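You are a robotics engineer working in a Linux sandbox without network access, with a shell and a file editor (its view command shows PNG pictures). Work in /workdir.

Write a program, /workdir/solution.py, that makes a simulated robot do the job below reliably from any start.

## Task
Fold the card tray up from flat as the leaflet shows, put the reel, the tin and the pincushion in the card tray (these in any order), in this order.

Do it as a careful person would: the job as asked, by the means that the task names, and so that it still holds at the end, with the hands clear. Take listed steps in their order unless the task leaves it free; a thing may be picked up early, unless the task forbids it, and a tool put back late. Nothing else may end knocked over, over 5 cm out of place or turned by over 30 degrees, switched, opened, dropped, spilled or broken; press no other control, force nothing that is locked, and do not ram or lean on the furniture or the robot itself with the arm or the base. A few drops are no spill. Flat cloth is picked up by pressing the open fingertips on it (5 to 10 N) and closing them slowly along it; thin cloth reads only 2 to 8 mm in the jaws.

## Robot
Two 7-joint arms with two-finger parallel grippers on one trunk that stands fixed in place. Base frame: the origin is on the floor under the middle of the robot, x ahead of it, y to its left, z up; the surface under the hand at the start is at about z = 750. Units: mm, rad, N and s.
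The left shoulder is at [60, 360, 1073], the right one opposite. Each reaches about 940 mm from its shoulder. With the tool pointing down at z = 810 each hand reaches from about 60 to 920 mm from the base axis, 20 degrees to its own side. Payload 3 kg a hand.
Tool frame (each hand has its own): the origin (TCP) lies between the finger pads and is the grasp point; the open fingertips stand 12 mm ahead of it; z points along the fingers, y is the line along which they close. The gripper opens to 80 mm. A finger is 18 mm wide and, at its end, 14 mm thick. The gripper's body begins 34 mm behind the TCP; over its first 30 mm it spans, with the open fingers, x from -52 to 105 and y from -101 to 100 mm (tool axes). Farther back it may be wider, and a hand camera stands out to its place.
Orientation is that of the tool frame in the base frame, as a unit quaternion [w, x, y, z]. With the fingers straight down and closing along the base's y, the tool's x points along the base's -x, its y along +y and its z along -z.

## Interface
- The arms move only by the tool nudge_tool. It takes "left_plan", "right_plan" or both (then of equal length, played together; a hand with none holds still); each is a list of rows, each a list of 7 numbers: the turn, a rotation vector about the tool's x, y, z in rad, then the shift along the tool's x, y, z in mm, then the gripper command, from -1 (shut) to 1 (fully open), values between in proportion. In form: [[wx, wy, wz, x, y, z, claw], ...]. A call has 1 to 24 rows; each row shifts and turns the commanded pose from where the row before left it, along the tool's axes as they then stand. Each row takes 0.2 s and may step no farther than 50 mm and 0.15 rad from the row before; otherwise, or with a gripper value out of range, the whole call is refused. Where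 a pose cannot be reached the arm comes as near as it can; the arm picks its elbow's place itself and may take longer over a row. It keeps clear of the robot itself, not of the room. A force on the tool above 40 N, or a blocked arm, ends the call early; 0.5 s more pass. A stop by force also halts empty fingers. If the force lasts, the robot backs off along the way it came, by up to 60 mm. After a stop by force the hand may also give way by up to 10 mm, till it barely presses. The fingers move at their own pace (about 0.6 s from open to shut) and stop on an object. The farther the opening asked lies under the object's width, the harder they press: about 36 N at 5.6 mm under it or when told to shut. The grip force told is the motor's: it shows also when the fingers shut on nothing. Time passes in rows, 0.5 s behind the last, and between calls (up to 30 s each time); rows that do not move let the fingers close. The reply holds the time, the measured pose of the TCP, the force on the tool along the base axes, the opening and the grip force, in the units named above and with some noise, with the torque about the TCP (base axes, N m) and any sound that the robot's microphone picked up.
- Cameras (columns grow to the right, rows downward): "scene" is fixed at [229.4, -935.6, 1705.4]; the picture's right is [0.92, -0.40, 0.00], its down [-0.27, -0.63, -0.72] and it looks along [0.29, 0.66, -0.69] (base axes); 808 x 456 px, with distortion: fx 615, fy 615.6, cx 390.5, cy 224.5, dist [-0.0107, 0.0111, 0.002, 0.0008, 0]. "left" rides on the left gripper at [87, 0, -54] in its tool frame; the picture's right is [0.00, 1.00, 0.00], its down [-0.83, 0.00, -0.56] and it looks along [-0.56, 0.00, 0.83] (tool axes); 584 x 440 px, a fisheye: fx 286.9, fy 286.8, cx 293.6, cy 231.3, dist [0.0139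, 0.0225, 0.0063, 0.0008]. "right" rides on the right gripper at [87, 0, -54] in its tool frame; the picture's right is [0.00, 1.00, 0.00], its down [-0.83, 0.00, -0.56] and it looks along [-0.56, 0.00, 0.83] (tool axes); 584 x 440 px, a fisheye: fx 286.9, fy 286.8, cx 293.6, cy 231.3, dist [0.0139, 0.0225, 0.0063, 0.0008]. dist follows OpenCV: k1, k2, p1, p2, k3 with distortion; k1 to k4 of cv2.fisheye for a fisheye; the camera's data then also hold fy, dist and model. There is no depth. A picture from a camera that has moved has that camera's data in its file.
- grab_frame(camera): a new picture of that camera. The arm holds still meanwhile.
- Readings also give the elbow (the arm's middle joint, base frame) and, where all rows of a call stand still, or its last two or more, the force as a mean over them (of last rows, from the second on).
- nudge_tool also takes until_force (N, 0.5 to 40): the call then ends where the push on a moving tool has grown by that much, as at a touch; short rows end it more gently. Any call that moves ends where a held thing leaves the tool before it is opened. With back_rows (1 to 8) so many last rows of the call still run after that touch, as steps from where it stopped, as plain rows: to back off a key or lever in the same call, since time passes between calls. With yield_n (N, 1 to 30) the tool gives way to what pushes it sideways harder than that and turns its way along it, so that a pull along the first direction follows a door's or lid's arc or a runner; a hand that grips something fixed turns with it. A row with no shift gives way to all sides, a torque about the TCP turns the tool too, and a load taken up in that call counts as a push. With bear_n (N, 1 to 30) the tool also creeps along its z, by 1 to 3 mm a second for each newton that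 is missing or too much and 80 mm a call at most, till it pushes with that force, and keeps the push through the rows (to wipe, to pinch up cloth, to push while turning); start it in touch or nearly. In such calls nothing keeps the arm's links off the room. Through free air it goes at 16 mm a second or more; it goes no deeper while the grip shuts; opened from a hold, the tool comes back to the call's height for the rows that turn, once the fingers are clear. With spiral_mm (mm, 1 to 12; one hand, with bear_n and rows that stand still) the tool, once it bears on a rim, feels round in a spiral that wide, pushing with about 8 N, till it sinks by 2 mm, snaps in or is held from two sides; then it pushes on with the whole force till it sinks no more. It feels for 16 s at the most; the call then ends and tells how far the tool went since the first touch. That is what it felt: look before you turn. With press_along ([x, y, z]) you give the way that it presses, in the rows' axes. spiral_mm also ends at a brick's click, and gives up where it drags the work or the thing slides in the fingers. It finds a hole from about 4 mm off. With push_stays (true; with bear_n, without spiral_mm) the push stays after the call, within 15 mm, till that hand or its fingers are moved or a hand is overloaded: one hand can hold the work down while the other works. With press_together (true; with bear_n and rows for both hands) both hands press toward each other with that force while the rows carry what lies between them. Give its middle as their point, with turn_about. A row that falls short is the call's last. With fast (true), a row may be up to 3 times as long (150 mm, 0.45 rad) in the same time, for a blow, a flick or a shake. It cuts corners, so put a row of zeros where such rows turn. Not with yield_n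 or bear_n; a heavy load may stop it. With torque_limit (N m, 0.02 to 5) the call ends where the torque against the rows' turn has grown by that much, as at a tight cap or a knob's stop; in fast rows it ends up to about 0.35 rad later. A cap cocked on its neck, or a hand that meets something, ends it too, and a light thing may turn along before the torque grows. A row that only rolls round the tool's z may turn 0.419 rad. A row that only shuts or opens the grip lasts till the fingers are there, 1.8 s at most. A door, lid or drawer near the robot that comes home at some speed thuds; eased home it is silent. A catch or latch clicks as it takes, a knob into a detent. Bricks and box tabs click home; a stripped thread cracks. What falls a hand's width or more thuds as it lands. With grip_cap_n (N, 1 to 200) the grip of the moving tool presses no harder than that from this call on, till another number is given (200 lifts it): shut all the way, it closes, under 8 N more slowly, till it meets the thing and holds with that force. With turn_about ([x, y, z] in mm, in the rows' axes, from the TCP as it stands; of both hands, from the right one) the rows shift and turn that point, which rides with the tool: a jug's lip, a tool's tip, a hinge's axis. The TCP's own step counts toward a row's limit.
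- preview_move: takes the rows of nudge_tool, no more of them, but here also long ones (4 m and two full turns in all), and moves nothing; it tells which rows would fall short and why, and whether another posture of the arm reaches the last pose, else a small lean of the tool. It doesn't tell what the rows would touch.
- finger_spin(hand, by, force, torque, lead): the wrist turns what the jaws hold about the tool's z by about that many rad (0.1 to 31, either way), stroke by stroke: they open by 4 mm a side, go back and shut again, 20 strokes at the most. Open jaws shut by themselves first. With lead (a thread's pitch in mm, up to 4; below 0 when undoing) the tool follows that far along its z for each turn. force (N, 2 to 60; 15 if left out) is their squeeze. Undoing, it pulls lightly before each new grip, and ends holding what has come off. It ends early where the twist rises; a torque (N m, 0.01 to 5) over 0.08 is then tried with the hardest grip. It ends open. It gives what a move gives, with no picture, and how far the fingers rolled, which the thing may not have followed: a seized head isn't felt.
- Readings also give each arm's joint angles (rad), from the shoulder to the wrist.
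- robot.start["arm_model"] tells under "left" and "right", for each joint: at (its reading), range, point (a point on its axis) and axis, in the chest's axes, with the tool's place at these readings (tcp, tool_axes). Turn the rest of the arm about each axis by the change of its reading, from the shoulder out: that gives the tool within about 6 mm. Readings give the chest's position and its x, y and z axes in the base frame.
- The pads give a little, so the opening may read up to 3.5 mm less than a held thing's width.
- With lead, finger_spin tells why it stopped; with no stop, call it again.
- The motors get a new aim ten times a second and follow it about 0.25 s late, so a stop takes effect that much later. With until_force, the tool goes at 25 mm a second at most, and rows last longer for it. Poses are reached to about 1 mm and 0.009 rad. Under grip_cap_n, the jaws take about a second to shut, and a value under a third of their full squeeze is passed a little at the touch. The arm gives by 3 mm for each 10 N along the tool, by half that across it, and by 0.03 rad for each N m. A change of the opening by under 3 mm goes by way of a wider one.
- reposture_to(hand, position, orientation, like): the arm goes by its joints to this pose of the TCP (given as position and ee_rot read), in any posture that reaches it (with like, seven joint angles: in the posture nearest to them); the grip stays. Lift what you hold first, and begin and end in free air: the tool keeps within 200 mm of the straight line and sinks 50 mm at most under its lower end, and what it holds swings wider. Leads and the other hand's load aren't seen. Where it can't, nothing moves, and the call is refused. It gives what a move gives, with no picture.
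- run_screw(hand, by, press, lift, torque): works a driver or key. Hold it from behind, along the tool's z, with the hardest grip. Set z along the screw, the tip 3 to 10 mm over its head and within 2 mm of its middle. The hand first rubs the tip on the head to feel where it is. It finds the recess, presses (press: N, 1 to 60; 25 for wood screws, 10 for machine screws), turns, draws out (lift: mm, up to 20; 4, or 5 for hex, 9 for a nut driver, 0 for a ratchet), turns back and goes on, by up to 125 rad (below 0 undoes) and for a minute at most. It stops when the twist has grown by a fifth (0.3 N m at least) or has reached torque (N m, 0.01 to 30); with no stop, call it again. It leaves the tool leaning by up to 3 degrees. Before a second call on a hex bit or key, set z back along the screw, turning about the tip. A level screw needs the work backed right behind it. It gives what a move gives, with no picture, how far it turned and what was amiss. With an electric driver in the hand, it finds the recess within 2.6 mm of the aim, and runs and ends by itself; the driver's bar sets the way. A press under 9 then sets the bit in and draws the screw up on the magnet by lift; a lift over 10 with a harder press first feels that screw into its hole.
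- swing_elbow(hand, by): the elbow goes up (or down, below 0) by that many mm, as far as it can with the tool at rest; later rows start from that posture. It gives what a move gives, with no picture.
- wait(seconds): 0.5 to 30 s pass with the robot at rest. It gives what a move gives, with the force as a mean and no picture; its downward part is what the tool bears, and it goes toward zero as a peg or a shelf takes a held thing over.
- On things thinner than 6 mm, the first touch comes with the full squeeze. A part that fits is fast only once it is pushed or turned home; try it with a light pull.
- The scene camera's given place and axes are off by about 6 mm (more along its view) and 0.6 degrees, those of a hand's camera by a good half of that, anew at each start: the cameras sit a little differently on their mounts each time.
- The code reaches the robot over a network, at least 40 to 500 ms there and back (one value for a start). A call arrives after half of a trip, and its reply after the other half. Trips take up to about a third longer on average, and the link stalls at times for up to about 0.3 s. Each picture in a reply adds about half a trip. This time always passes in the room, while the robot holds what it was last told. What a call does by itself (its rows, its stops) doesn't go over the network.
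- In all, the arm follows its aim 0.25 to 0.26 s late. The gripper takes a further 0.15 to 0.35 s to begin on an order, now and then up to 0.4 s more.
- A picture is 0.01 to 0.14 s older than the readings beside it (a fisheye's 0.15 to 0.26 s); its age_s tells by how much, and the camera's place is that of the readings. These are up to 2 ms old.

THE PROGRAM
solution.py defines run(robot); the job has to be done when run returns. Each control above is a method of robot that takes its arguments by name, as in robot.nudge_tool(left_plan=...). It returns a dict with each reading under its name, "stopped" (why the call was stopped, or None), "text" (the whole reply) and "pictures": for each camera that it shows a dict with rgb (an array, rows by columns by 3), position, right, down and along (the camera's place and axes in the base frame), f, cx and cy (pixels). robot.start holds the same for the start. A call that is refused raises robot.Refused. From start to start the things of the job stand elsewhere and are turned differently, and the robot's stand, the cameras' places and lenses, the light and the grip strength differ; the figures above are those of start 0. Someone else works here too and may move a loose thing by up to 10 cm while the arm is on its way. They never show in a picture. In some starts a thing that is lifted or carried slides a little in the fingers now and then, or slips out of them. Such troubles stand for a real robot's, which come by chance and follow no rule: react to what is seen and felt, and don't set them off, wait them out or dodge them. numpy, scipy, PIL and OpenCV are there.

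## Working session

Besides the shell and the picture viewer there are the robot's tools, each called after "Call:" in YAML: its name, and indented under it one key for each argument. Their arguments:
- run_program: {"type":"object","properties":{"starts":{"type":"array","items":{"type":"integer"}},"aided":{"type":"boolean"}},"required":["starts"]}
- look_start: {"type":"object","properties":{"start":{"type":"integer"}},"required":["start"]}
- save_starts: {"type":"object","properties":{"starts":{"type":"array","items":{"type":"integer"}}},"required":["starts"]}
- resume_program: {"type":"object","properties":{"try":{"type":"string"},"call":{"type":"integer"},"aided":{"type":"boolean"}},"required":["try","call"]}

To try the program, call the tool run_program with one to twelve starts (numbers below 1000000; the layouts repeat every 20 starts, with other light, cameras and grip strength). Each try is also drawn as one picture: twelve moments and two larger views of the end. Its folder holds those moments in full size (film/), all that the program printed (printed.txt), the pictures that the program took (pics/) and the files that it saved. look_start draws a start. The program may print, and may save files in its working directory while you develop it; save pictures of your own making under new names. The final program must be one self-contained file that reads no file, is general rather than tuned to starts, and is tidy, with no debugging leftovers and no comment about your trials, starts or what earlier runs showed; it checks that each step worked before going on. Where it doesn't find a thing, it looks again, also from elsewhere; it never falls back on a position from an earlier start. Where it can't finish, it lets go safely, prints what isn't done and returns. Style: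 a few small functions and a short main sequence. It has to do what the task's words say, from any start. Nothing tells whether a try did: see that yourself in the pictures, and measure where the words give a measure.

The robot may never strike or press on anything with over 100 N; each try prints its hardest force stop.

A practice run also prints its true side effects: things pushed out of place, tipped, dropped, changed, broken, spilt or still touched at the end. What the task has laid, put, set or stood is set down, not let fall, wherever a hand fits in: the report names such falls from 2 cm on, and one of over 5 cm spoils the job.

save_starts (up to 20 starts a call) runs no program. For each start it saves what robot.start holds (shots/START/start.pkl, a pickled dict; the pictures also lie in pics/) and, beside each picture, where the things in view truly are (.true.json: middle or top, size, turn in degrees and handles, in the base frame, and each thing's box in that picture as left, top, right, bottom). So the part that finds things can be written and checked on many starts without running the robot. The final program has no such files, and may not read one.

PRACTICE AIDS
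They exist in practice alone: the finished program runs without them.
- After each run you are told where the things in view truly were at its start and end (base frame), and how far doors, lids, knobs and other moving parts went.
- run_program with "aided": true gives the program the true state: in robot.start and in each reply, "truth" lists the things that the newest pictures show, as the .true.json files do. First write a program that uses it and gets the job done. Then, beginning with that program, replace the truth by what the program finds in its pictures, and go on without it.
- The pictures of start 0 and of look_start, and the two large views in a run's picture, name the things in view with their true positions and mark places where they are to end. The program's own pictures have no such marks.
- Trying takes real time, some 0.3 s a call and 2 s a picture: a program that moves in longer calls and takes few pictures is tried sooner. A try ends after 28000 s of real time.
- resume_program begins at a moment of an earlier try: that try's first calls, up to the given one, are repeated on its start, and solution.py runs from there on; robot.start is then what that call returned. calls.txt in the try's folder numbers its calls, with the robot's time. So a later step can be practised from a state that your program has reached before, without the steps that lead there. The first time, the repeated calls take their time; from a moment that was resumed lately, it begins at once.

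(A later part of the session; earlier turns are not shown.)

```bash
cd /workdir; cat src/b_see.py; cat src/d_things.py; cat src/z_dbg.py; cat dev/b.sh dev/l.sh dev/sum.sh
```

```text
# ---------------------------------------------------------------- pictures

# Weights on brightness, redness and blueness that tell the card from the wood, and light from shade.
CARD_TONE, LIGHT_TONE = np.array([0, 10, 6]), np.array([1.5, 0, 0])


class Picture:
    """A hand camera's picture as brightness, redness and blueness, each against the table's wood."""

    def __init__(self, data, shift=0.0, wood=None):
        self.data, self.position = data, np.array(data["position"]) + shift
        self.axes = np.column_stack([data["right"], data["down"], data["along"]])
        rgb = np.asarray(data["rgb"], np.float32)
        red, green, blue = np.log(cv2.GaussianBlur(rgb, (0, 0), 0.8) + 4).transpose(2, 0, 1)
        self.tone = np.dstack([green, red - green, blue - green])[:int(0.7 * len(rgb))]  # fingers cut off
        yellowish = self.tone[self.tone[..., 2] < -0.15]
        expect(len(yellowish) > 1000, "the table is not in view")
        self.wood = np.median(yellowish, 0)
        if wood is not None:
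            self.wood[1:] = wood[1:]
        self.tone = self.tone - self.wood

    def at(self, points):
        """The tones at a two-dimensional array of points; not a number where they are out of view."""
        x, y, z = np.moveaxis((points - self.position) @ self.axes, -1, 0)
        off = np.hypot(x, y) + 1e-9
        angle = np.arctan2(off, z)
        scale = angle * np.polyval([*self.data["dist"][::-1], 1], angle ** 2) / off
        column = np.where(angle < 1.05, self.data["cx"] + self.data["f"] * x * scale, -9)
        row = self.data["cy"] + self.data["fy"] * y * scale
        return cv2.remap(self.tone, column.astype(np.float32), row.astype(np.float32), cv2.INTER_LINEAR,
                         borderValue=(np.nan,) * 3)


def grid(x_range, y_range, step, height=0.0):
    x, y = np.meshgrid(np.arange(*x_range, step), np.arange(*y_range, step), indexing="ij")
    return np.dstack([x, y, np.full(x.shape, TABLE + height)])


def ramp(value, zero, one):
    return np.nan_to_num(np.clip((value - zero) / (one - zero), 0, 1)).astype(np.float32)


def disc_mean(image, inner, outer):
    span = np.arange(-int(outer), int(outer) + 1)
    radius = np.hypot(*np.meshgrid(span, span))
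    kernel = ((radius >= inner) & (radius <= outer)).astype(np.float32)
    return cv2.filter2D(image, -1, kernel / kernel.sum())


def largest(mask):
    parts, count = ndimage.label(ndimage.binary_opening(mask))
    return parts == (1 + np.argmax(np.bincount(parts.ravel())[1:]) if count else -1)


def hull(mask):
    filled = np.zeros(mask.shape, np.uint8)
    if mask.any():
        cv2.fillConvexPoly(filled, cv2.convexHull(cv2.findNonZero(mask.astype(np.uint8))), 1)
    return filled > 0


def spot_thing(picture, name, points, step):
    """For each point of a level grid, how well the top of the named thing fits there (up to 1)."""
    radius, height = (21, 28) if name == "pincushion" else THINGS[name][:2]
    bright, red, blue = np.moveaxis(picture.at(points + UP * height), -1, 0)
    if name == "reel":
        colour = ramp(blue, 0.15, 0.25) * ramp(bright, -0.1, 0.15) * ramp(abs(red + 0.1), 0.25, 0.15)
    elif name == "tin":
        colour = ramp(red, -0.2, -0.4)
    else:
        colour = ramp(red, 0.25, 0.45) * ramp(blue, 0.05, 0.2)
    around = np.where(np.isnan(red), 0.5, colour).astype(np.float32)
    return disc_mean(colour, 0, radius / step) - 1.5 * disc_mean(around, (radius + 1) / step, (radius + 9) / step)


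class Table:
    """A map of the table's top, with the leaflet that stands on it."""
    STEP = 4.0

    def __init__(self, pictures):
        self.points = grid((200, 1100), (-800, 800), self.STEP)
        views = [p.at(self.points)[..., 2] for p in pictures]
        self.blue = np.fmin.reduce(views)
        self.top = ndimage.binary_fill_holes(largest(self.blue < 0.21))
        behind = self.points[..., 0] - np.percentile(self.points[self.top][:, 0], 1)
        within = (behind > 200) & (behind < 640) & ndimage.binary_erosion(self.top.sum(0) > 50, iterations=8)
        covered = [hull(largest(within & (blue > 0.21))) | np.isnan(blue) for blue in views]
        leaflet = np.all(covered, 0) & ~np.isnan(self.blue) | (behind > 640)
        self.top &= ~leaflet
        self.maps = {"top": self.depth(self.top), "leaflet": -self.depth(leaflet)}

    def depth(self, region):
        return self.STEP * (ndimage.distance_transform_edt(region) - ndimage.distance_transform_edt(~region))

    def room(self, kind, points):
        """How far the points lie inside the "top", or outside the "leaflet"."""
        cells = (np.atleast_2d(points)[:, :2] - self.points[0, 0, :2]) / self.STEP
        return ndimage.map_coordinates(self.maps[kind], cells.T, order=1, mode="nearest")

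    def find_blank(self):
        """Where the flat blank fits best: the card is a little bluer than the wood around it."""
        quarter = np.array([(231, 0), (231, 62), (166, 67), (166, 108), (141, 121), (105, 125), (0, 125)])
        outline = np.vstack([quarter, quarter[::-1] * (-1, 1), -quarter, quarter[::-1] * (1, -1)])
        card = np.where(self.top & (self.blue < 0.21), np.clip(self.blue, -0.03, 0.13), 0).astype(np.float32)
        fits = []
        for yaw in range(0, 180, 2):
            corners = outline @ turn(UP, yaw)[:2, :2].T / self.STEP + 66
            shape = cv2.fillPoly(np.zeros((133, 133), np.uint8), [corners[:, ::-1].round().astype(np.int32)], 1)
            inner = shape - cv2.erode(shape, np.ones((13, 13), np.uint8))
            outer = cv2.dilate(shape, np.ones((13, 13), np.uint8)) - shape
            kernel = (shape / shape.sum() + inner / inner.sum() - 2.0 * outer / outer.sum()).astype(np.float32)
            fit = cv2.filter2D(card, -1, kernel, borderType=cv2.BORDER_CONSTANT)
            fits.append((fit.max(), yaw, fit.argmax()))
        fit, yaw, cell = max(fits)
        expect(fit > 0.06, "the blank is not in view")
        return Frame(self.points.reshape(-1, 3)[cell], yaw)


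def edge(start, end, inward, tone):
    """Marks along an edge: each a point inside, a point outside, and the tone that the inside has more of."""
    points = np.linspace(start, end, 8)
    return np.stack([points + inward, points - inward, np.tile(tone, (8, 1))], 1)


def tray_marks(closed, flat):
    """The edges that show on the tray when the ends of the hands in `closed` are closed."""
    edges = []
    for hand, w in itertools.product(HANDS, (1, -1)):
        s = SIDE[hand]
        u, v = np.array([2.0 * s, 0, 0]), np.array([0, 2.0 * w, 0])
        if hand in closed:
            edges += [edge((s * 107.3, w * 4, 63), (s * 107.3, w * 55, 63), -u, CARD_TONE),
                      edge((s * 100.7, w * 4, 63), (s * 100.7, w * 55, 63), u, LIGHT_TONE),
                      edge((s * 5, w * 70.5, 60), (s * 85, w * 70.5, 60), -v, CARD_TONE)]
        else:
            edges += [edge((s * (102.5 + 2 * k), w * 24, CARD), (s * (102.5 + 2 * k), w * 46, CARD), k * u, LIGHT_TONE)
                      for k in (1, -1)]
            edges += [edge((s * 178, w * 63, CARD), (s * 224, w * 61, CARD), -v, CARD_TONE),
                      edge((s * 229, w * 2, CARD), (s * 229, w * 56, CARD), -u, CARD_TONE)]
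        if flat:
            edges += [edge((s * 5, w * 125, CARD), (s * 100, w * 125, CARD), -v, CARD_TONE)]
    return np.vstack(edges)


def wall_marks(wall, angle):
    """The outline of a long wall whose ears are not folded yet."""
    upward, along = np.array([0, wall * cos(angle), sin(angle)]), np.array([1.0, 0, 0])
    hinge = np.array([0, wall * EDGE, CARD])
    edges = [edge(*(hinge + s * 167.5 * along + r * upward for r in (10, 38)), -2.5 * s * along, CARD_TONE)
             for s in (1, -1)]
    return np.vstack(edges + [edge(*(hinge + WALL * upward + u * along for u in (100, -100)), -2.5 * upward, CARD_TONE)])


def ear_marks(hand, wall, wall_angle, ear_angle):
    """The top edge of an ear: seen from over the tray, the ear is darker than the flap behind it."""
    upward = np.array([0, wall * cos(wall_angle), sin(wall_angle)])
    inward = np.array([0, -wall * sin(wall_angle), cos(wall_angle)])
    onward = np.array([SIDE[hand] * cos(ear_angle), 0, 0]) + sin(ear_angle) * inward
    hinge = np.array([SIDE[hand] * EAR, wall * EDGE, CARD])
    return edge(hinge + 57 * upward + 12 * onward, hinge + 50 * upward + 46 * onward, -9 * upward, -LIGHT_TONE)


def contrast(picture, frame, marks, shifts=np.zeros((1, 3))):
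    """For each shift of the frame, how well the marks lie on edges in the picture (0 to 1)."""
    points = frame.centre + marks[:, :2].reshape(-1, 3) @ frame.axes.T
    tones = picture.at(points + shifts[:, None])
    return ramp(((tones[:, ::2] - tones[:, 1::2]) * marks[:, 2]).sum(-1), 0, 1).mean(1)


def fit_marks(picture, guess, marks, reach):
    """The frame within reach of the guess in which the marks fit best, and how well they do.

    The fit also tells the camera's height, which is put right in the picture.
    """
    shifts = grid((-reach, reach + 1), (-reach, reach + 1), 3.0, -TABLE).reshape(-1, 3)
    yaws = guess.yaw + np.arange(-6 - reach // 8, 7 + reach // 8, 1.5)
    fits = np.array([contrast(picture, Frame(guess.centre, yaw), marks, shifts) for yaw in yaws])
    yaw, shift = np.unravel_index(fits.argmax(), fits.shape)
    start = np.array([*shifts[shift], yaws[yaw]])
    best = minimize(lambda x: -contrast(picture, Frame(guess.centre, x[3]), marks, x[None, :3])[0], start,
                    method="Nelder-Mead",
                    options={"initial_simplex": start + np.vstack([np.diag([2, 2, 3, 1]), -np.ones(4)]), "xatol": 0.05})
    if -best.fun > 0.3:
        picture.position = picture.position - best.x[2] * UP
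    return Frame(guess.centre + best.x[:3], best.x[3]), -best.fun


class Scene:
    """What the robot knows of the table, the tray and the things, and how it finds out."""

    def __init__(self, arms):
        self.arms, self.wood = arms, {}
        self.error = {h: np.zeros(3) for h in HANDS}  # of each camera's place, in tool axes
        self.table = self.tray = self.picture = None
        self.things, self.seen = {}, []     # where each thing was last seen; those seen with the tray
        self.flat, self.closed = True, []   # the hands whose ends of the tray are closed
        self.load = None                    # the thing that is being carried, and the hand that has it

    def grab(self, hand):
        self.arms.go(hand, *STAY)
        data = self.arms.robot.grab_frame(camera=hand)["pictures"][hand]
        self.picture = Picture(data, self.arms.axes(hand) @ self.error[hand], self.wood.get(hand))
        self.wood.setdefault(hand, self.picture.wood)
        return self.picture

    def survey(self, x=450, y=260):
        """Look over the whole table from high up; map it and note the things that show."""
        self.arms.travel({h: (np.array([x, SIDE[h] * y, TABLE + 440]), facing(180), 80) for h in HANDS})
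        pictures = [self.grab(h) for h in HANDS]
        self.table = self.table or Table(pictures)
        points = grid((200, 1100), (-800, 800), 2.0)
        on_table = self.table.room("top", points.reshape(-1, 3)).reshape(points.shape[:2]) > -10
        for name in THINGS:
            fit = np.max([spot_thing(p, name, points, 2.0) for p in pictures], 0) * on_table
            self.things.pop(name, None)
            if fit.max() > 0.55:
                self.things[name] = points.reshape(-1, 3)[fit.argmax()]

    def look(self, hand, point, heading):
        """A close picture, with the hand above the point; the other hand makes way."""
        point, other = within_reach(hand, point, 760), OTHER[hand]
        goals = {hand: (point + UP * VIEW, facing(heading), 80)}
        if SIDE[other] * (self.arms.aim[other][0][1] - point[1]) < 320:
            aside = np.array([np.clip(point[0], 420, 500), point[1] + SIDE[other] * 350, TABLE + 230])
            goals[other] = (aside, facing(180), None)
        self.arms.travel(goals)
        return self.grab(hand)

    def shows(self, name):
        """Does the newest picture show the thing near where it was? If so, its place is noted."""
        points = self.things[name] + grid((-140, 140), (-140, 140), 1.0, -TABLE)
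        fit = spot_thing(self.picture, name, points, 1.0)
        if fit.max() > 0.55:
            self.things[name] = points[fit > fit.max() - 0.02].mean(0)
        return fit.max() > 0.55

    def locate_tray(self, hand=None, twist=0):
        """Find the tray anew, and the things around it; where it has moved, look again from over it."""
        hand, marks = hand or self.tray.near, tray_marks(self.closed, self.flat)
        for aside in (0, 0, 60, -60, 0):
            guess = self.tray
            picture = self.look(hand, guess.centre + aside * guess.v, guess.yaw + 90 - SIDE[hand] * twist)
            tray, fit = fit_marks(picture, guess, marks, 15)
            if fit < 0.3:
                tray, fit = fit_marks(picture, guess, marks, 120)
            if fit > 0.2:
                self.tray = tray
            if fit > 0.3 and apart(tray.centre, guess.centre) < 25:
                self.seen = [name for name in self.things if self.shows(name)]
                return tray
        raise Trouble("the tray is not found")

    def calibrate(self, hand):
        """Two looks at the blank, a quarter turn apart, tell how far the hand's camera is off."""
        seen = [(self.locate_tray(hand, twist).centre[:2], self.arms.axes(hand)[:2, :2]) for twist in (90, 0)]
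        error = np.linalg.solve(seen[0][1] - seen[1][1], seen[1][0] - seen[0][0])
        expect(np.linalg.norm(error) < 15, "the blank has moved between two looks")
        self.error[hand][:2] += error

    def wall_angle(self, hand):
        """How far the hand's long wall has risen; one that stands is seen edge on, or not at all."""
        fit, angle = max((contrast(self.picture, self.tray, wall_marks(self.tray.wall[hand], a))[0], a)
                         for a in range(80))
        return angle if fit > 0.33 else 75

    def ears_folded(self, hand):
        return all(max(contrast(self.picture, self.tray, ear_marks(hand, wall, *angles))[0]
                       for angles in itertools.product(range(65, 90, 5), range(70, 110, 4))) > 0.37
                   for wall in (1, -1))

    def search(self, name):
        """Look for a lost thing from high up, from one place after another."""
        for stand in ((450, 260), (560, 400), (380, 180)):
            self.survey(*stand)
            if name in self.things:
                return
        raise Trouble(f"the {name} is not found")

# ---------------------------------------------------------------- making room

# Boxes about the tray's middle that the card and the hands sweep: half length, half width, underside.
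SLIDING = ((233, 69, 0), (195, 127, 0), (215, 195, 44), (292, 120, 44))
FOLDING = ((272, 75, 0), (175, 135, 0), (62, 200, 0), (355, 35, 44), (275, 110, 44), (105, 175, 44), (30, 250, 44))
# (u, v) of the farthest points that the card and the hands reach, and of those that need the table.
< truncated lines 287-310 >
...", spot, FOOTING) + 60 * crowded
                + ((spot.centre[0] - 540) / 12) ** 2 + 0.5 * abs(spot.yaw - scene.tray.yaw))

    return min((Frame((x, y), yaw) for x in range(420, 665, 5) for y, yaw in ((45, 55), (-45, 125))), key=cost)


def choose_parking(scene, name, hand, route):
    """The nearest free place on the table for a thing that is in the way."""
    points = grid((300, 800), (-700, 700), 15.0).reshape(-1, 3)
    points = points[(scene.table.room("top", points) > 55) & (scene.table.room("leaflet", points) > 120)]
    points = points[SIDE[hand] * (points[:, 1] - scene.things[name][1]) > -60]
    for point in sorted(points, key=lambda p: apart(p, scene.things[name])):
        if (NEAREST + 30 < apart(point, shoulder(hand)) < 720 and not in_the_way(name, point, route, 45)
                and all(apart(point, p) > 95 for other, p in scene.things.items() if other != name)):
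            return point
    raise Trouble(f"there is no room for the {name}")


def clear_space(scene, spot=None):
    """Find the tray, and set aside whatever stands in the way of the work on it."""
    while True:
        tray = scene.locate_tray()
        route = tray.route(spot) if spot else [tray]
        blocking = [n for n, point in scene.things.items() if in_the_way(n, point, route, 20 if spot else 0)]
        if not blocking:
            return tray
        for name in sorted(blocking, key=lambda n: -apart(scene.things[n], tray.centre)):
            attempt(set_aside, scene, name, route)


# ---------------------------------------------------------------- the things

def hand_for(scene, name):
    if name not in scene.things:
        scene.search(name)
    return "left" if scene.things[name][1] > 0 else "right"


def gap(scene, name, point):
    """The room between a point and the nearest of the other things or the tray's walls."""
    gaps = [apart(point, p) - THINGS[n][0] for n, p in scene.things.items() if n != name]
    return min(gaps + [abs(scene.tray.outside(point)) - 4 if scene.closed else 99])


def lean_for(hand, point):
    """The lean of the tool that it takes to reach a very far or a very near point."""
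    lean = np.interp(apart(point, shoulder(hand)), (220, 330, 770, 870), (-26, 0, 0, 24))
    return lean if abs(lean) > 4 else 0


def grasp_heading(scene, name, hand, point):
    """A heading that keeps the fingers off the thing's neighbours, and the hand off the leaflet."""
    def merit(heading):
        x, y, _ = facing(heading).T
        fingers = [point + (THINGS[name][0] + k) * way * y for k in (15, 28) for way in (1, -1)]
        body = [point + 100 * y, point - 100 * y, point + 105 * x, point - 50 * x]
        room = min(20, *(gap(scene, name, f) - 11 for f in fingers), scene.table.room("leaflet", body).min() - 20)
        return room - abs(heading - usual) / 30

    usual, choices = heading_of(hand, SIDE[hand] * scene.tray.u), 180 - SIDE[hand] * np.arange(-60, 151, 10)
    if lean_for(hand, point):
        usual = heading_of(hand, shoulder(hand) - point)
        choices = usual + np.arange(-20, 21, 10)
    return max(choices, key=merit)


def locate_thing(scene, name):
    """Find the thing from close by. Returns the hand for it, its place and the heading to grasp it with."""
    for _ in range(4):
        hand = hand_for(scene, name)
        guess = scene.things[name]
        scene.look(hand, guess, grasp_heading(scene, name, hand, guess))
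        if not scene.shows(name):
            scene.search(name)
        elif apart(scene.things[name], guess) < 40:
            return hand, scene.things[name], grasp_heading(scene, name, hand, scene.things[name])
    raise Trouble(f"the {name} is not found from close by")


def pick_up(scene, name, hand, point, heading):
    """Grasp the thing from above and lift it a little."""
    arms, (radius, _, grasp, _) = scene.arms, THINGS[name]
    arms.travel({hand: (point + UP * 125, facing(heading, lean_for(hand, point)), min(80, 2 * radius + 30))})
    scene.grab(hand)
    expect(scene.shows(name) and apart(scene.things[name], point) < 9, f"the {name} has moved")
    arms.go(hand, (point + UP * 75, None, None))
    arms.lower({hand: [(point + UP * grasp, None, None)] + STAY})
    arms.go(hand, (None, None, 0))
    expect(abs(arms.width(hand) - 2 * radius + 2) < 9, f"the {name} is not in the jaws")
    scene.load = (name, hand, point, heading)
    arms.go(hand, arms.shifted(hand, 14 * UP), step=8)


def carry(scene, name, hand, goal, heading):
    """Take the held thing to above the goal: low while the way is free, then over what is in it."""
    def pose(share, height):
        return (start + share * (goal - start) + UP * (THINGS[name][2] + height),
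                turn(UP, share * (heading - heading_of(hand, axes[:, 0]))) @ axes, None)

    def free(share):
        point = pose(share, 0)[0]
        return gap(scene, name, point) > 55 and scene.tray.outside(point) > 0 and scene.table.room("top", point) > 20

    arms, (start, axes, _) = scene.arms, scene.arms.aim[hand]
    start = np.array([*start[:2], TABLE])
    low = [0, *itertools.takewhile(free, np.linspace(0, 1, 41))][-1]
    height = 14 if low == 1 else 78
    arms.go(hand, pose(low / 2, 14), pose(low, 14), pose(low, height), pose((low + 1) / 2, height), pose(1, height),
            *STAY, step=25)
    expect(arms.width(hand) > 2 * THINGS[name][0] - 12, f"the {name} has slipped out")
    scene.things[name] = goal


def set_down(scene, name, hand):
    """Lower the held thing till it stands, and open."""
    arms, grasp = scene.arms, THINGS[name][2]
    arms.go(hand, arms.shifted(hand, -UP * (arms.aim[hand][0][2] - TABLE - grasp + 6)), step=3, until_force=3)
    expect(arms.position(hand)[2] < TABLE + grasp + 22, f"the {name} has come down on something")
    scene.load = None
    arms.go(hand, (None, None, min(80, arms.width(hand) + 14)), *STAY)
    arms.rise([hand])


def set_aside(scene, name, route):
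    hand, point, heading = locate_thing(scene, name)
    goal = choose_parking(scene, name, hand, route)
    pick_up(scene, name, hand, point, heading)
    carry(scene, name, hand, goal, heading if lean_for(hand, point) else grasp_heading(scene, name, hand, goal))
    set_down(scene, name, hand)
    locate_thing(scene, name)


def choose_place(scene, name):
    """The thing's own place in the tray or, if another thing is there, the nearest with room."""
    def merit(point):
        return min(8, gap(scene, name, point) - radius) - apart(point, scene.tray.at(u, 0, 0)) / 30

    radius, _, _, u = THINGS[name]
    return max((scene.tray.at(a, b, 0) for a in range(-66, 67, 2) for b in (-10, 0, 10)), key=merit)


def packed(scene):
    return [n for n in scene.seen if len(scene.closed) == 2 and scene.tray.outside(scene.things[n]) < -10]


def put_in(scene, name):
    tray = scene.locate_tray(hand_for(scene, name))
    hand, point, heading = locate_thing(scene, name)
    if lean_for(hand, point):
        set_aside(scene, name, [tray])
        hand, point, heading = locate_thing(scene, name)
    pick_up(scene, name, hand, point, heading)
    carry(scene, name, hand, choose_place(scene, name), heading_of(hand, SIDE[hand] * tray.u))
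    set_down(scene, name, hand)
    scene.locate_tray(hand)
    expect(name in packed(scene), f"the {name} is not in the tray")


# ---------------------------------------------------------------- the job

def let_go_safely(scene):
    """Put a thing that is still held back where it came from; then open and rise."""
    load, scene.load = scene.load, None
    if load:
        name, hand, point, heading = load
        scene.things[name] = np.array([*scene.arms.position(hand)[:2], TABLE])
        if scene.arms.width(hand) > 20:
            with contextlib.suppress(Trouble):
                scene.arms.rise([hand], THINGS[name][2] + 78)
                scene.arms.go(hand, (point + UP * (THINGS[name][2] + 78), None, None), step=25)
                scene.things[name] = point
                set_down(scene, name, hand)
    with contextlib.suppress(Trouble):
        scene.arms.let_go()


def attempt(step, scene, *details):
    """Do a step; where it goes wrong, let go and begin it again."""
    for left in reversed(range(6)):
        try:
            return step(scene, *details)
        except Trouble as trouble:
            print(f"{step.__name__}: {trouble}")
            let_go_safely(scene)
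            if not left:
                raise


def get_bearings(scene):
    scene.survey()
    scene.tray = scene.table.find_blank()
    for hand in HANDS:
        scene.calibrate(hand)


def fold_tray(scene):
    spot = choose_spot(scene)
    attempt(slide_blank, scene, spot)
    attempt(crease_walls, scene, [(27, 24)], 0)
    attempt(crease_walls, scene, [(26, 16), (18, 32)], 13)
    for step in (bend_wall, fold_ears, close_end):
        for hand in (spot.near, spot.far):
            attempt(step, scene, hand)


def fill_tray(scene):
    """Put in each thing that is not seen in the tray; one that fails does not hold up the others."""
    for name in 2 * list(THINGS):
        if name not in packed(scene):
            with contextlib.suppress(Trouble):
                attempt(put_in, scene, name)


def run(robot):
    scene = Scene(Arms(robot))
    with contextlib.suppress(Trouble):
        attempt(get_bearings, scene)
        fold_tray(scene)
        fill_tray(scene)
    undone = [f"the {name} is not in the tray" for name in THINGS if name not in packed(scene)]
    if len(scene.closed) < 2:
        undone.insert(0, "the tray is not folded")
    print("Not done: " + "; ".join(undone) if undone else "The tray is folded and the three things are in it.")

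# ================= debug layer
import json as _json, time as _time
np.set_printoptions(precision=1,suppress=True,linewidth=170)
VERBOSE=False; _T={}; _log=open('log.txt','w'); _shots=[]; _jl=open('joints.txt','w')
def _p(*a): print(*a,file=_log,flush=True)
def _take(rep):
    t=rep.get('truth')
    if t:
        if isinstance(t,dict): t=t.get('things',t)
        for x in _T.values(): x['old']=True
        for x in t: _T[x['name']]=x
def _angles():
    return ' '.join(''.join(w[0] for w in n[10:].split()).upper()+'=%d'%t['now']+('?' if t.get('old') else '') for n,t in sorted(_T.items()) if 'now' in t and abs(t['now'])>0.9)
class _Robot:
    def __init__(s,r): s.r=r; s.start=r.start; s.Refused=r.Refused; s.n=0; _take(r.start); s.scene=None
    def nudge_tool(s,**k):
        import sys
        f=sys._getframe(1); names=[]
        while f:
            if f.f_code.co_name not in ('send','move','go','both','attempt','<lambda>','<dictcomp>','<listcomp>','run','_run0','w'): names.append(f.f_code.co_name)
            f=f.f_back
        rep=s.r.nudge_tool(**k); s.n+=1; F=s.scene.tray or Frame((0,0),0)
        ex=[l[:200] for l in rep['text'].split('\n') if not l.startswith(('stops so far','left_','right_','clock','chest','left joints allow','right joints allow')) and 'as much as was asked' not in l]
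        _p(s.n,'<'.join(names[:2]),{a:(round(b,1) if isinstance(b,float) else b) for a,b in k.items() if 'plan' not in a and a!='press_along'} or '',' | '.join(f"{h[0]}{'*' if h+'_plan' in k else ''} p{F.local(np.array(rep[h+'_position']))} F{np.array(rep[h+'_contact_force'])@F.axes} w{rep[h+'_grip_width']} g{rep[h+'_finger_force']:.0f}" for h in HANDS),ex or '')
        print(s.n,names[0],*rep['left_joint angles'],*rep['right_joint angles'],*rep['left_elbow'],*rep['right_elbow'],file=_jl,flush=True)
        return rep
    def reposture_to(s,**k):
        h=k['hand']; old=s.scene.arms.reply
        try: rep=s.r.reposture_to(**k)
        except s.Refused as e: _p('   REPOSTURE refused',k,e); raise
        s.n+=1; _p(s.n,'reposture',h,np.round(old[h+'_joint angles'],2).tolist(),'->',np.round(rep[h+'_joint angles'],2).tolist(),'err',np.array(rep[h+'_position'])-k['position'],'dt %.1f'%(rep['clock']-old['clock']),rep['stopped'] or '',rep['text'] if VERBOSE else ''); return rep
    def grab_frame(s,camera):
        rep=s.r.grab_frame(camera=camera); s.n+=1; _take(rep); sc=s.scene
        d=rep['pictures'][camera]; cv2.imwrite(f'shot_{s.n:03d}.png',np.asarray(d['rgb'])[...,::-1])
        _json.dump({'cam':{k:(np.asarray(v).tolist()) for k,v in d.items() if k!='rgb'},'hand':camera,'truth':_T,'closed':sc.closed,'shift':(sc.arms.axes(camera)@sc.error[camera]).tolist() if camera in HANDS else 0,'guess':[*sc.tray.centre[:2],sc.tray.yaw] if sc.tray else None},open(f'shot_{s.n:03d}.json','w'))
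        _p(s.n,'LOOK',camera,_angles()); return rep
_S0=Scene.__init__
def _init(s,arms): _S0(s,arms); arms.robot.scene=s
Scene.__init__=_init
_fit0=fit_marks; CHEAT=False
def fit_marks(picture,guess,marks,reach):
    F,fit=_fit0(picture,guess,marks,reach); t=_T.get('card tray')
    e=f" err {(F.centre-t['centre'])@F.axes[:,:2]} {(F.yaw-t['yaw']+90)%180-90:.1f}" if t else ''
    _p('   FIT',reach,F.centre[:2],round(F.yaw,1),round(fit,2),e)
    return F,fit
_ef0=Scene.ears_folded
def _ef(s,hand):
    _p('   EARS',[[round(float(max(contrast(s.picture,s.tray,ear_marks(h,wall,*a))[0] for a in itertools.product(range(65,90,5),range(70,110,4)))),2) for wall in (1,-1)] for h in (hand,OTHER[hand])]); return _ef0(s,hand)
Scene.ears_folded=_ef
_wa0=Scene.wall_angle
def _wa(s,hand):
    a=_wa0(s,hand); _p('   WALL',hand,a,round(float(contrast(s.picture,s.tray,wall_marks(s.tray.wall[hand],a))[0]),2)); return a
Scene.wall_angle=_wa
_sh0=Scene.shows
def _sh(s,name):
    r=_sh0(s,name); t=_T.get(name); _p('   SHOWS',name,r,s.things[name][:2],'err',(s.things[name]-t['centre'])[:2] if t and not t.get('old') else None, 'tilt %s'%t.get('tilt') if t and t.get('tilt') else ''); return r
Scene.shows=_sh
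_att0=attempt
def attempt(step,scene,*d):
    _p('=====',step.__name__,[x for x in d if isinstance(x,(str,bool))],'t',scene.arms.reply['clock'],{n:p[:2] for n,p in scene.things.items()},*[f'{x.centre[:2]} {x.yaw}' for x in d if isinstance(x,Frame)])
    return _att0(step,scene,*d)
_e0=Trouble.__init__
def _einit(s,*a): _e0(s,*a); _p('   TROUBLE',*a)
Trouble.__init__=_einit
_run0=run
def run(robot): _run0(_Robot(robot))
#!/bin/bash
# b.sh [dbg [extra]] : build solution.py
cd /workdir/src; cat a_base.py b_see.py c_fold.py d_things.py > ../solution.py
if [ "$1" = dbg ]; then cat z_dbg.py >> ../solution.py; [ -n "$2" ] && echo -e "$2" >> ../solution.py; fi
python3 -c "compile(open('/workdir/solution.py').read(),'s','exec')"
#!/bin/bash
# l.sh [dir] : compact log of the newest (or given) run
d=${1:-$(ls -d /workdir/runs/* | tail -1)}
grep -v SHOWS $d/log.txt | sed -E "s/<module><_run_code//; s/<<module>//; s/<close_end//; s/'//g; s/ +/ /g; s/\[ /[/g; s/ LBE=[0-9]+ LFE=[0-9]+//" | cut -c1-${W:-190}
#!/bin/bash
# sum.sh RUN : short account of each start
for d in /workdir/runs/$1_start*; do echo "## $d"; grep -E "=====|TROUBLE|out of reach|stopped in|refused|thud|EARS" $d/log.txt | sed -E 's/\{.reel.*\}//; s/ l\*? p\[.*e[0-9]+ \[/ [/' | cut -c1-210; done
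```

```bash
cd /workdir; sed -n 1,40p src/d_things.py; dev/sum.sh 061
```

```text
# ---------------------------------------------------------------- making room

# Boxes about the tray's middle that the card and the hands sweep: half length, half width, underside.
SLIDING = ((233, 69, 0), (195, 127, 0), (215, 195, 44), (292, 120, 44))
FOLDING = ((272, 75, 0), (175, 135, 0), (62, 200, 0), (355, 35, 44), (275, 110, 44), (105, 175, 44), (30, 250, 44))
# (u, v) of the farthest points that the card and the hands reach, and of those that need the table.
REACHES = np.array([(235, 65), (170, 112), (160, 145), (325, 5), (90, 147), (15, 222)])
FOOTING = np.array([(47, 155), (255, 0), (110, 70)])


def in_the_way(name, point, route, margin):
    """Would the thing, at this point, hinder sliding the blank along the route or folding it at the end?"""
    radius, height = THINGS[name][:2]
    for frame, boxes in [(f, SLIDING) for f in route if len(route) > 1] + [(route[-1], FOLDING)]:
        u, v, _ = abs(frame.local(point))
        if any(np.hypot(max(0, u - a), max(0, v - b)) < radius + margin and height > z for a, b, z in boxes):
            return True
    return False


def choose_spot(scene):
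    """Where to fold: clear of all else, and so placed and turned that each arm has a long wall of its own."""
    def lack(kind, frame, points):
        u, v = np.vstack([points * signs for signs in itertools.product((1, -1), repeat=2)]).T
        return max(0, 14 - scene.table.room(kind, frame.at(u, v, 0)).min())

    def cost(spot):
        route = scene.tray.route(spot)
        crowded = sum(in_the_way(name, point, route[::3] + [spot], 20) for name, point in scene.things.items())
        return (8 * lack("leaflet", spot, REACHES) + 3 * lack("top", spot, FOOTING) + 60 * crowded
                + ((spot.centre[0] - 540) / 12) ** 2 + 0.5 * abs(spot.yaw - scene.tray.yaw))

    return min((Frame((x, y), yaw) for x in range(420, 665, 5) for y, yaw in ((45, 55), (-45, 125))), key=cost)


def choose_parking(scene, name, hand, route):
    """The nearest free place on the table for a thing that is in the way."""
    points = grid((300, 800), (-700, 700), 15.0).reshape(-1, 3)
    points = points[(scene.table.room("top", points) > 55) & (scene.table.room("leaflet", points) > 120)]
## /workdir/runs/061_start12
===== get_bearings [] t 0.0 {}
===== slide_blank [] t 27.1  [440.  45.] 55
===== set_aside ['pincushion'] t 33.0 
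===== set_aside ['reel'] t 55.0 
===== crease_walls [] t 110.7 
86 touch_table<crease_walls {'until_force': 2} l* p[  0.  140.4  13. ] F[ 0.1 -0.4  0. ] w79.8 g0 | r p[   0.9 -139.9   18.6] F[-0.2 -0.5  0.5] w79.6 g0 ['stopped in row 6 (left hand): the force on the tool pas
===== crease_walls [] t 148.3 
===== bend_wall ['left'] t 179.9 
===== bend_wall ['right'] t 216.4 
===== fold_ears ['left'] t 249.7 
   EARS [[0.74, 0.91], [0.08, 0.21]]
===== fold_ears ['right'] t 302.3 
   EARS [[0.93, 0.9], [0.78, 0.87]]
===== close_end ['left'] t 354.3 
===== close_end ['right'] t 436.9 
===== put_in ['reel'] t 530.0 
===== put_in ['tin'] t 572.0 
===== put_in ['pincushion'] t 604.7 
## /workdir/runs/061_start19
===== get_bearings [] t 0.0 {}
===== slide_blank [] t 25.1  [430. -45.] 125
===== set_aside ['reel'] t 27.5 
===== set_aside ['pincushion'] t 53.0 
===== crease_walls [] t 114.3 
===== crease_walls [] t 153.3 
===== bend_wall ['right'] t 191.5 
===== bend_wall ['left'] t 227.6 
===== fold_ears ['right'] t 262.4 
   EARS [[0.66, 0.91], [0.12, 0.2]]
===== fold_ears ['left'] t 318.0 
   EARS [[0.96, 0.98], [0.77, 0.77]]
===== close_end ['right'] t 371.8 
242 pinch<tuck_flap {'grip_cap_n': 6} l p[97.7 -0.3 69.1] F[-0.1 -0.1  1. ] w48.3 g0 | r* p[-103.8   -0.9   32.7] F[-0.4 -1.2 -0.3] w10.4 g7 ['stopped in row 5 (left hand): the force on the tool passed its limi
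===== close_end ['left'] t 460.2 
276 tuck_flap<close_end  l* p[99.1  0.2 51.8] F[ 4.3 -1.1  1. ] w24.7 g5 | r p[-79.2  67.1  31.7] F[-3.1  0.4 12.8] w2.6 g38 ['left hand out of reach, approached as far as the arm can: row 1 (row 1: the arm wou
   TROUBLE a pose is out of reach
308 tuck_flap<close_end  l* p[98.6 -0.3 53.8] F[ 3.4  0.1 -0.1] w35.4 g33 | r p[-80.7  65.5  31.7] F[-2.7  1.3 -0.2] w2.9 g38 ['stopped in row 4 (left hand): the force on the tool passed its limit at 45 N (the 
310 tuck_flap<close_end  l* p[97.3 -0.8 53.7] F[ 3.8 -0.7  0. ] w35.0 g32 | r p[-81.9  64.9  31.6] F[-3.2 -0.5  0.4] w2.9 g38 ['stopped in row 5 (left hand): the force on the tool passed its limit at 48 N (the 
312 tuck_flap<close_end  l* p[96.3 -1.4 53.3] F[2.2 0.5 0.6] w34.9 g32 | r p[-82.5  64.9  31.4] F[-3.5 -0.1  0.3] w2.9 g38 ['stopped in row 6 (left hand): the force on the tool passed its limit at 47 N (the rea
314 tuck_flap<close_end  l* p[96.4 -1.8 52.9] F[2.7 0.7 0.3] w34.4 g32 | r p[-83.3  64.4  31.6] F[-3.7 -0.3  0.6] w2.9 g38 ['stopped in row 6 (left hand): the force on the tool passed its limit at 52 N (the rea
   TROUBLE stopped in row 6 (left hand): the force on the tool passed its limit at 52 N (the readings are from after the stop); the commanded pose is now the measured one
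342 tuck_flap<close_end  l* p[98.8  1.1 65.7] F[ 2.4 -0.9  1.6] w42.9 g3 | r p[-78.2  66.   29.7] F[-3.   1.5 13.8] w2.5 g38 ['stopped in row 4 (left hand): the held thing left the tool; the commanded pose is n
   TROUBLE the tabs have not clicked
===== set_aside ['tin'] t 721.7 
   TROUBLE something is in the way of the fingers
   TROUBLE something is in the way of the fingers
   TROUBLE the tabs have not clicked
   TROUBLE the fingers have come down on the card
   TROUBLE the tabs have not clicked
## /workdir/runs/061_start2
===== get_bearings [] t 0.0 {}
===== slide_blank [] t 24.6  [560. -45.] 125
===== set_aside ['tin'] t 26.8 
===== set_aside ['reel'] t 49.7 
===== crease_walls [] t 105.9 
===== crease_walls [] t 142.2 
===== bend_wall ['right'] t 177.1 
===== bend_wall ['left'] t 215.5 
===== fold_ears ['right'] t 249.9 
   EARS [[0.91, 0.97], [0.14, 0.11]]
===== fold_ears ['left'] t 301.0 
   EARS [[0.93, 0.72], [0.93, 0.95]]
===== close_end ['right'] t 350.9 
===== close_end ['left'] t 437.6 
===== put_in ['reel'] t 524.1 
===== put_in ['tin'] t 561.6 
===== put_in ['pincushion'] t 594.3 
## /workdir/runs/061_start3
===== get_bearings [] t 0.0 {}
===== slide_blank [] t 30.0  [650.  45.] 55
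===== set_aside ['pincushion'] t 32.1 
32 carry<set_aside  l* p[ 233.5 -153.1   42.3] F[-0.1 -1.1  1.1] w0.0 g21 | r p[-99.4 200.9 230.9] F[-0.  -0.8 -0.3] w79.9 g0 ['stopped in row 3 (left hand): the force on the tool passed its limit at 40 N (the 
   TROUBLE stopped in row 3 (left hand): the force on the tool passed its limit at 40 N (the readings are from after the stop); the commanded pose is now the measured one
   TROUBLE the pincushion is not in the jaws
===== crease_walls [] t 127.3 
===== crease_walls [] t 161.8 
   TROUBLE something is in the way of the fingers
===== bend_wall ['left'] t 216.2 
===== bend_wall ['right'] t 253.7 
===== fold_ears ['left'] t 290.3 
   EARS [[0.83, 0.96], [0.09, 0.13]]
===== fold_ears ['right'] t 343.2 
   EARS [[1.0, 0.77], [0.89, 0.95]]
===== close_end ['left'] t 394.9 
246 draw_walls_in<close_end  l p[95.7  0.1 72.6] F[0.5 0.1 1.6] w47.3 g0 | r* p[-77.6 -68.   24.5] F[-0.4 -0.3 -0.7] w30.0 g0 ['stopped in row 1 (right hand): the force on the tool passed its limit at 40 N (the
   TROUBLE stopped in row 1 (right hand): the force on the tool passed its limit at 40 N (the readings are from after the stop); the commanded pose is now the measured one
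   TROUBLE the flap is not between the fingers
   TROUBLE the flap is not between the fingers
   TROUBLE the flap is not between the fingers
   TROUBLE the flap is not between the fingers
   TROUBLE the flap is not between the fingers
```

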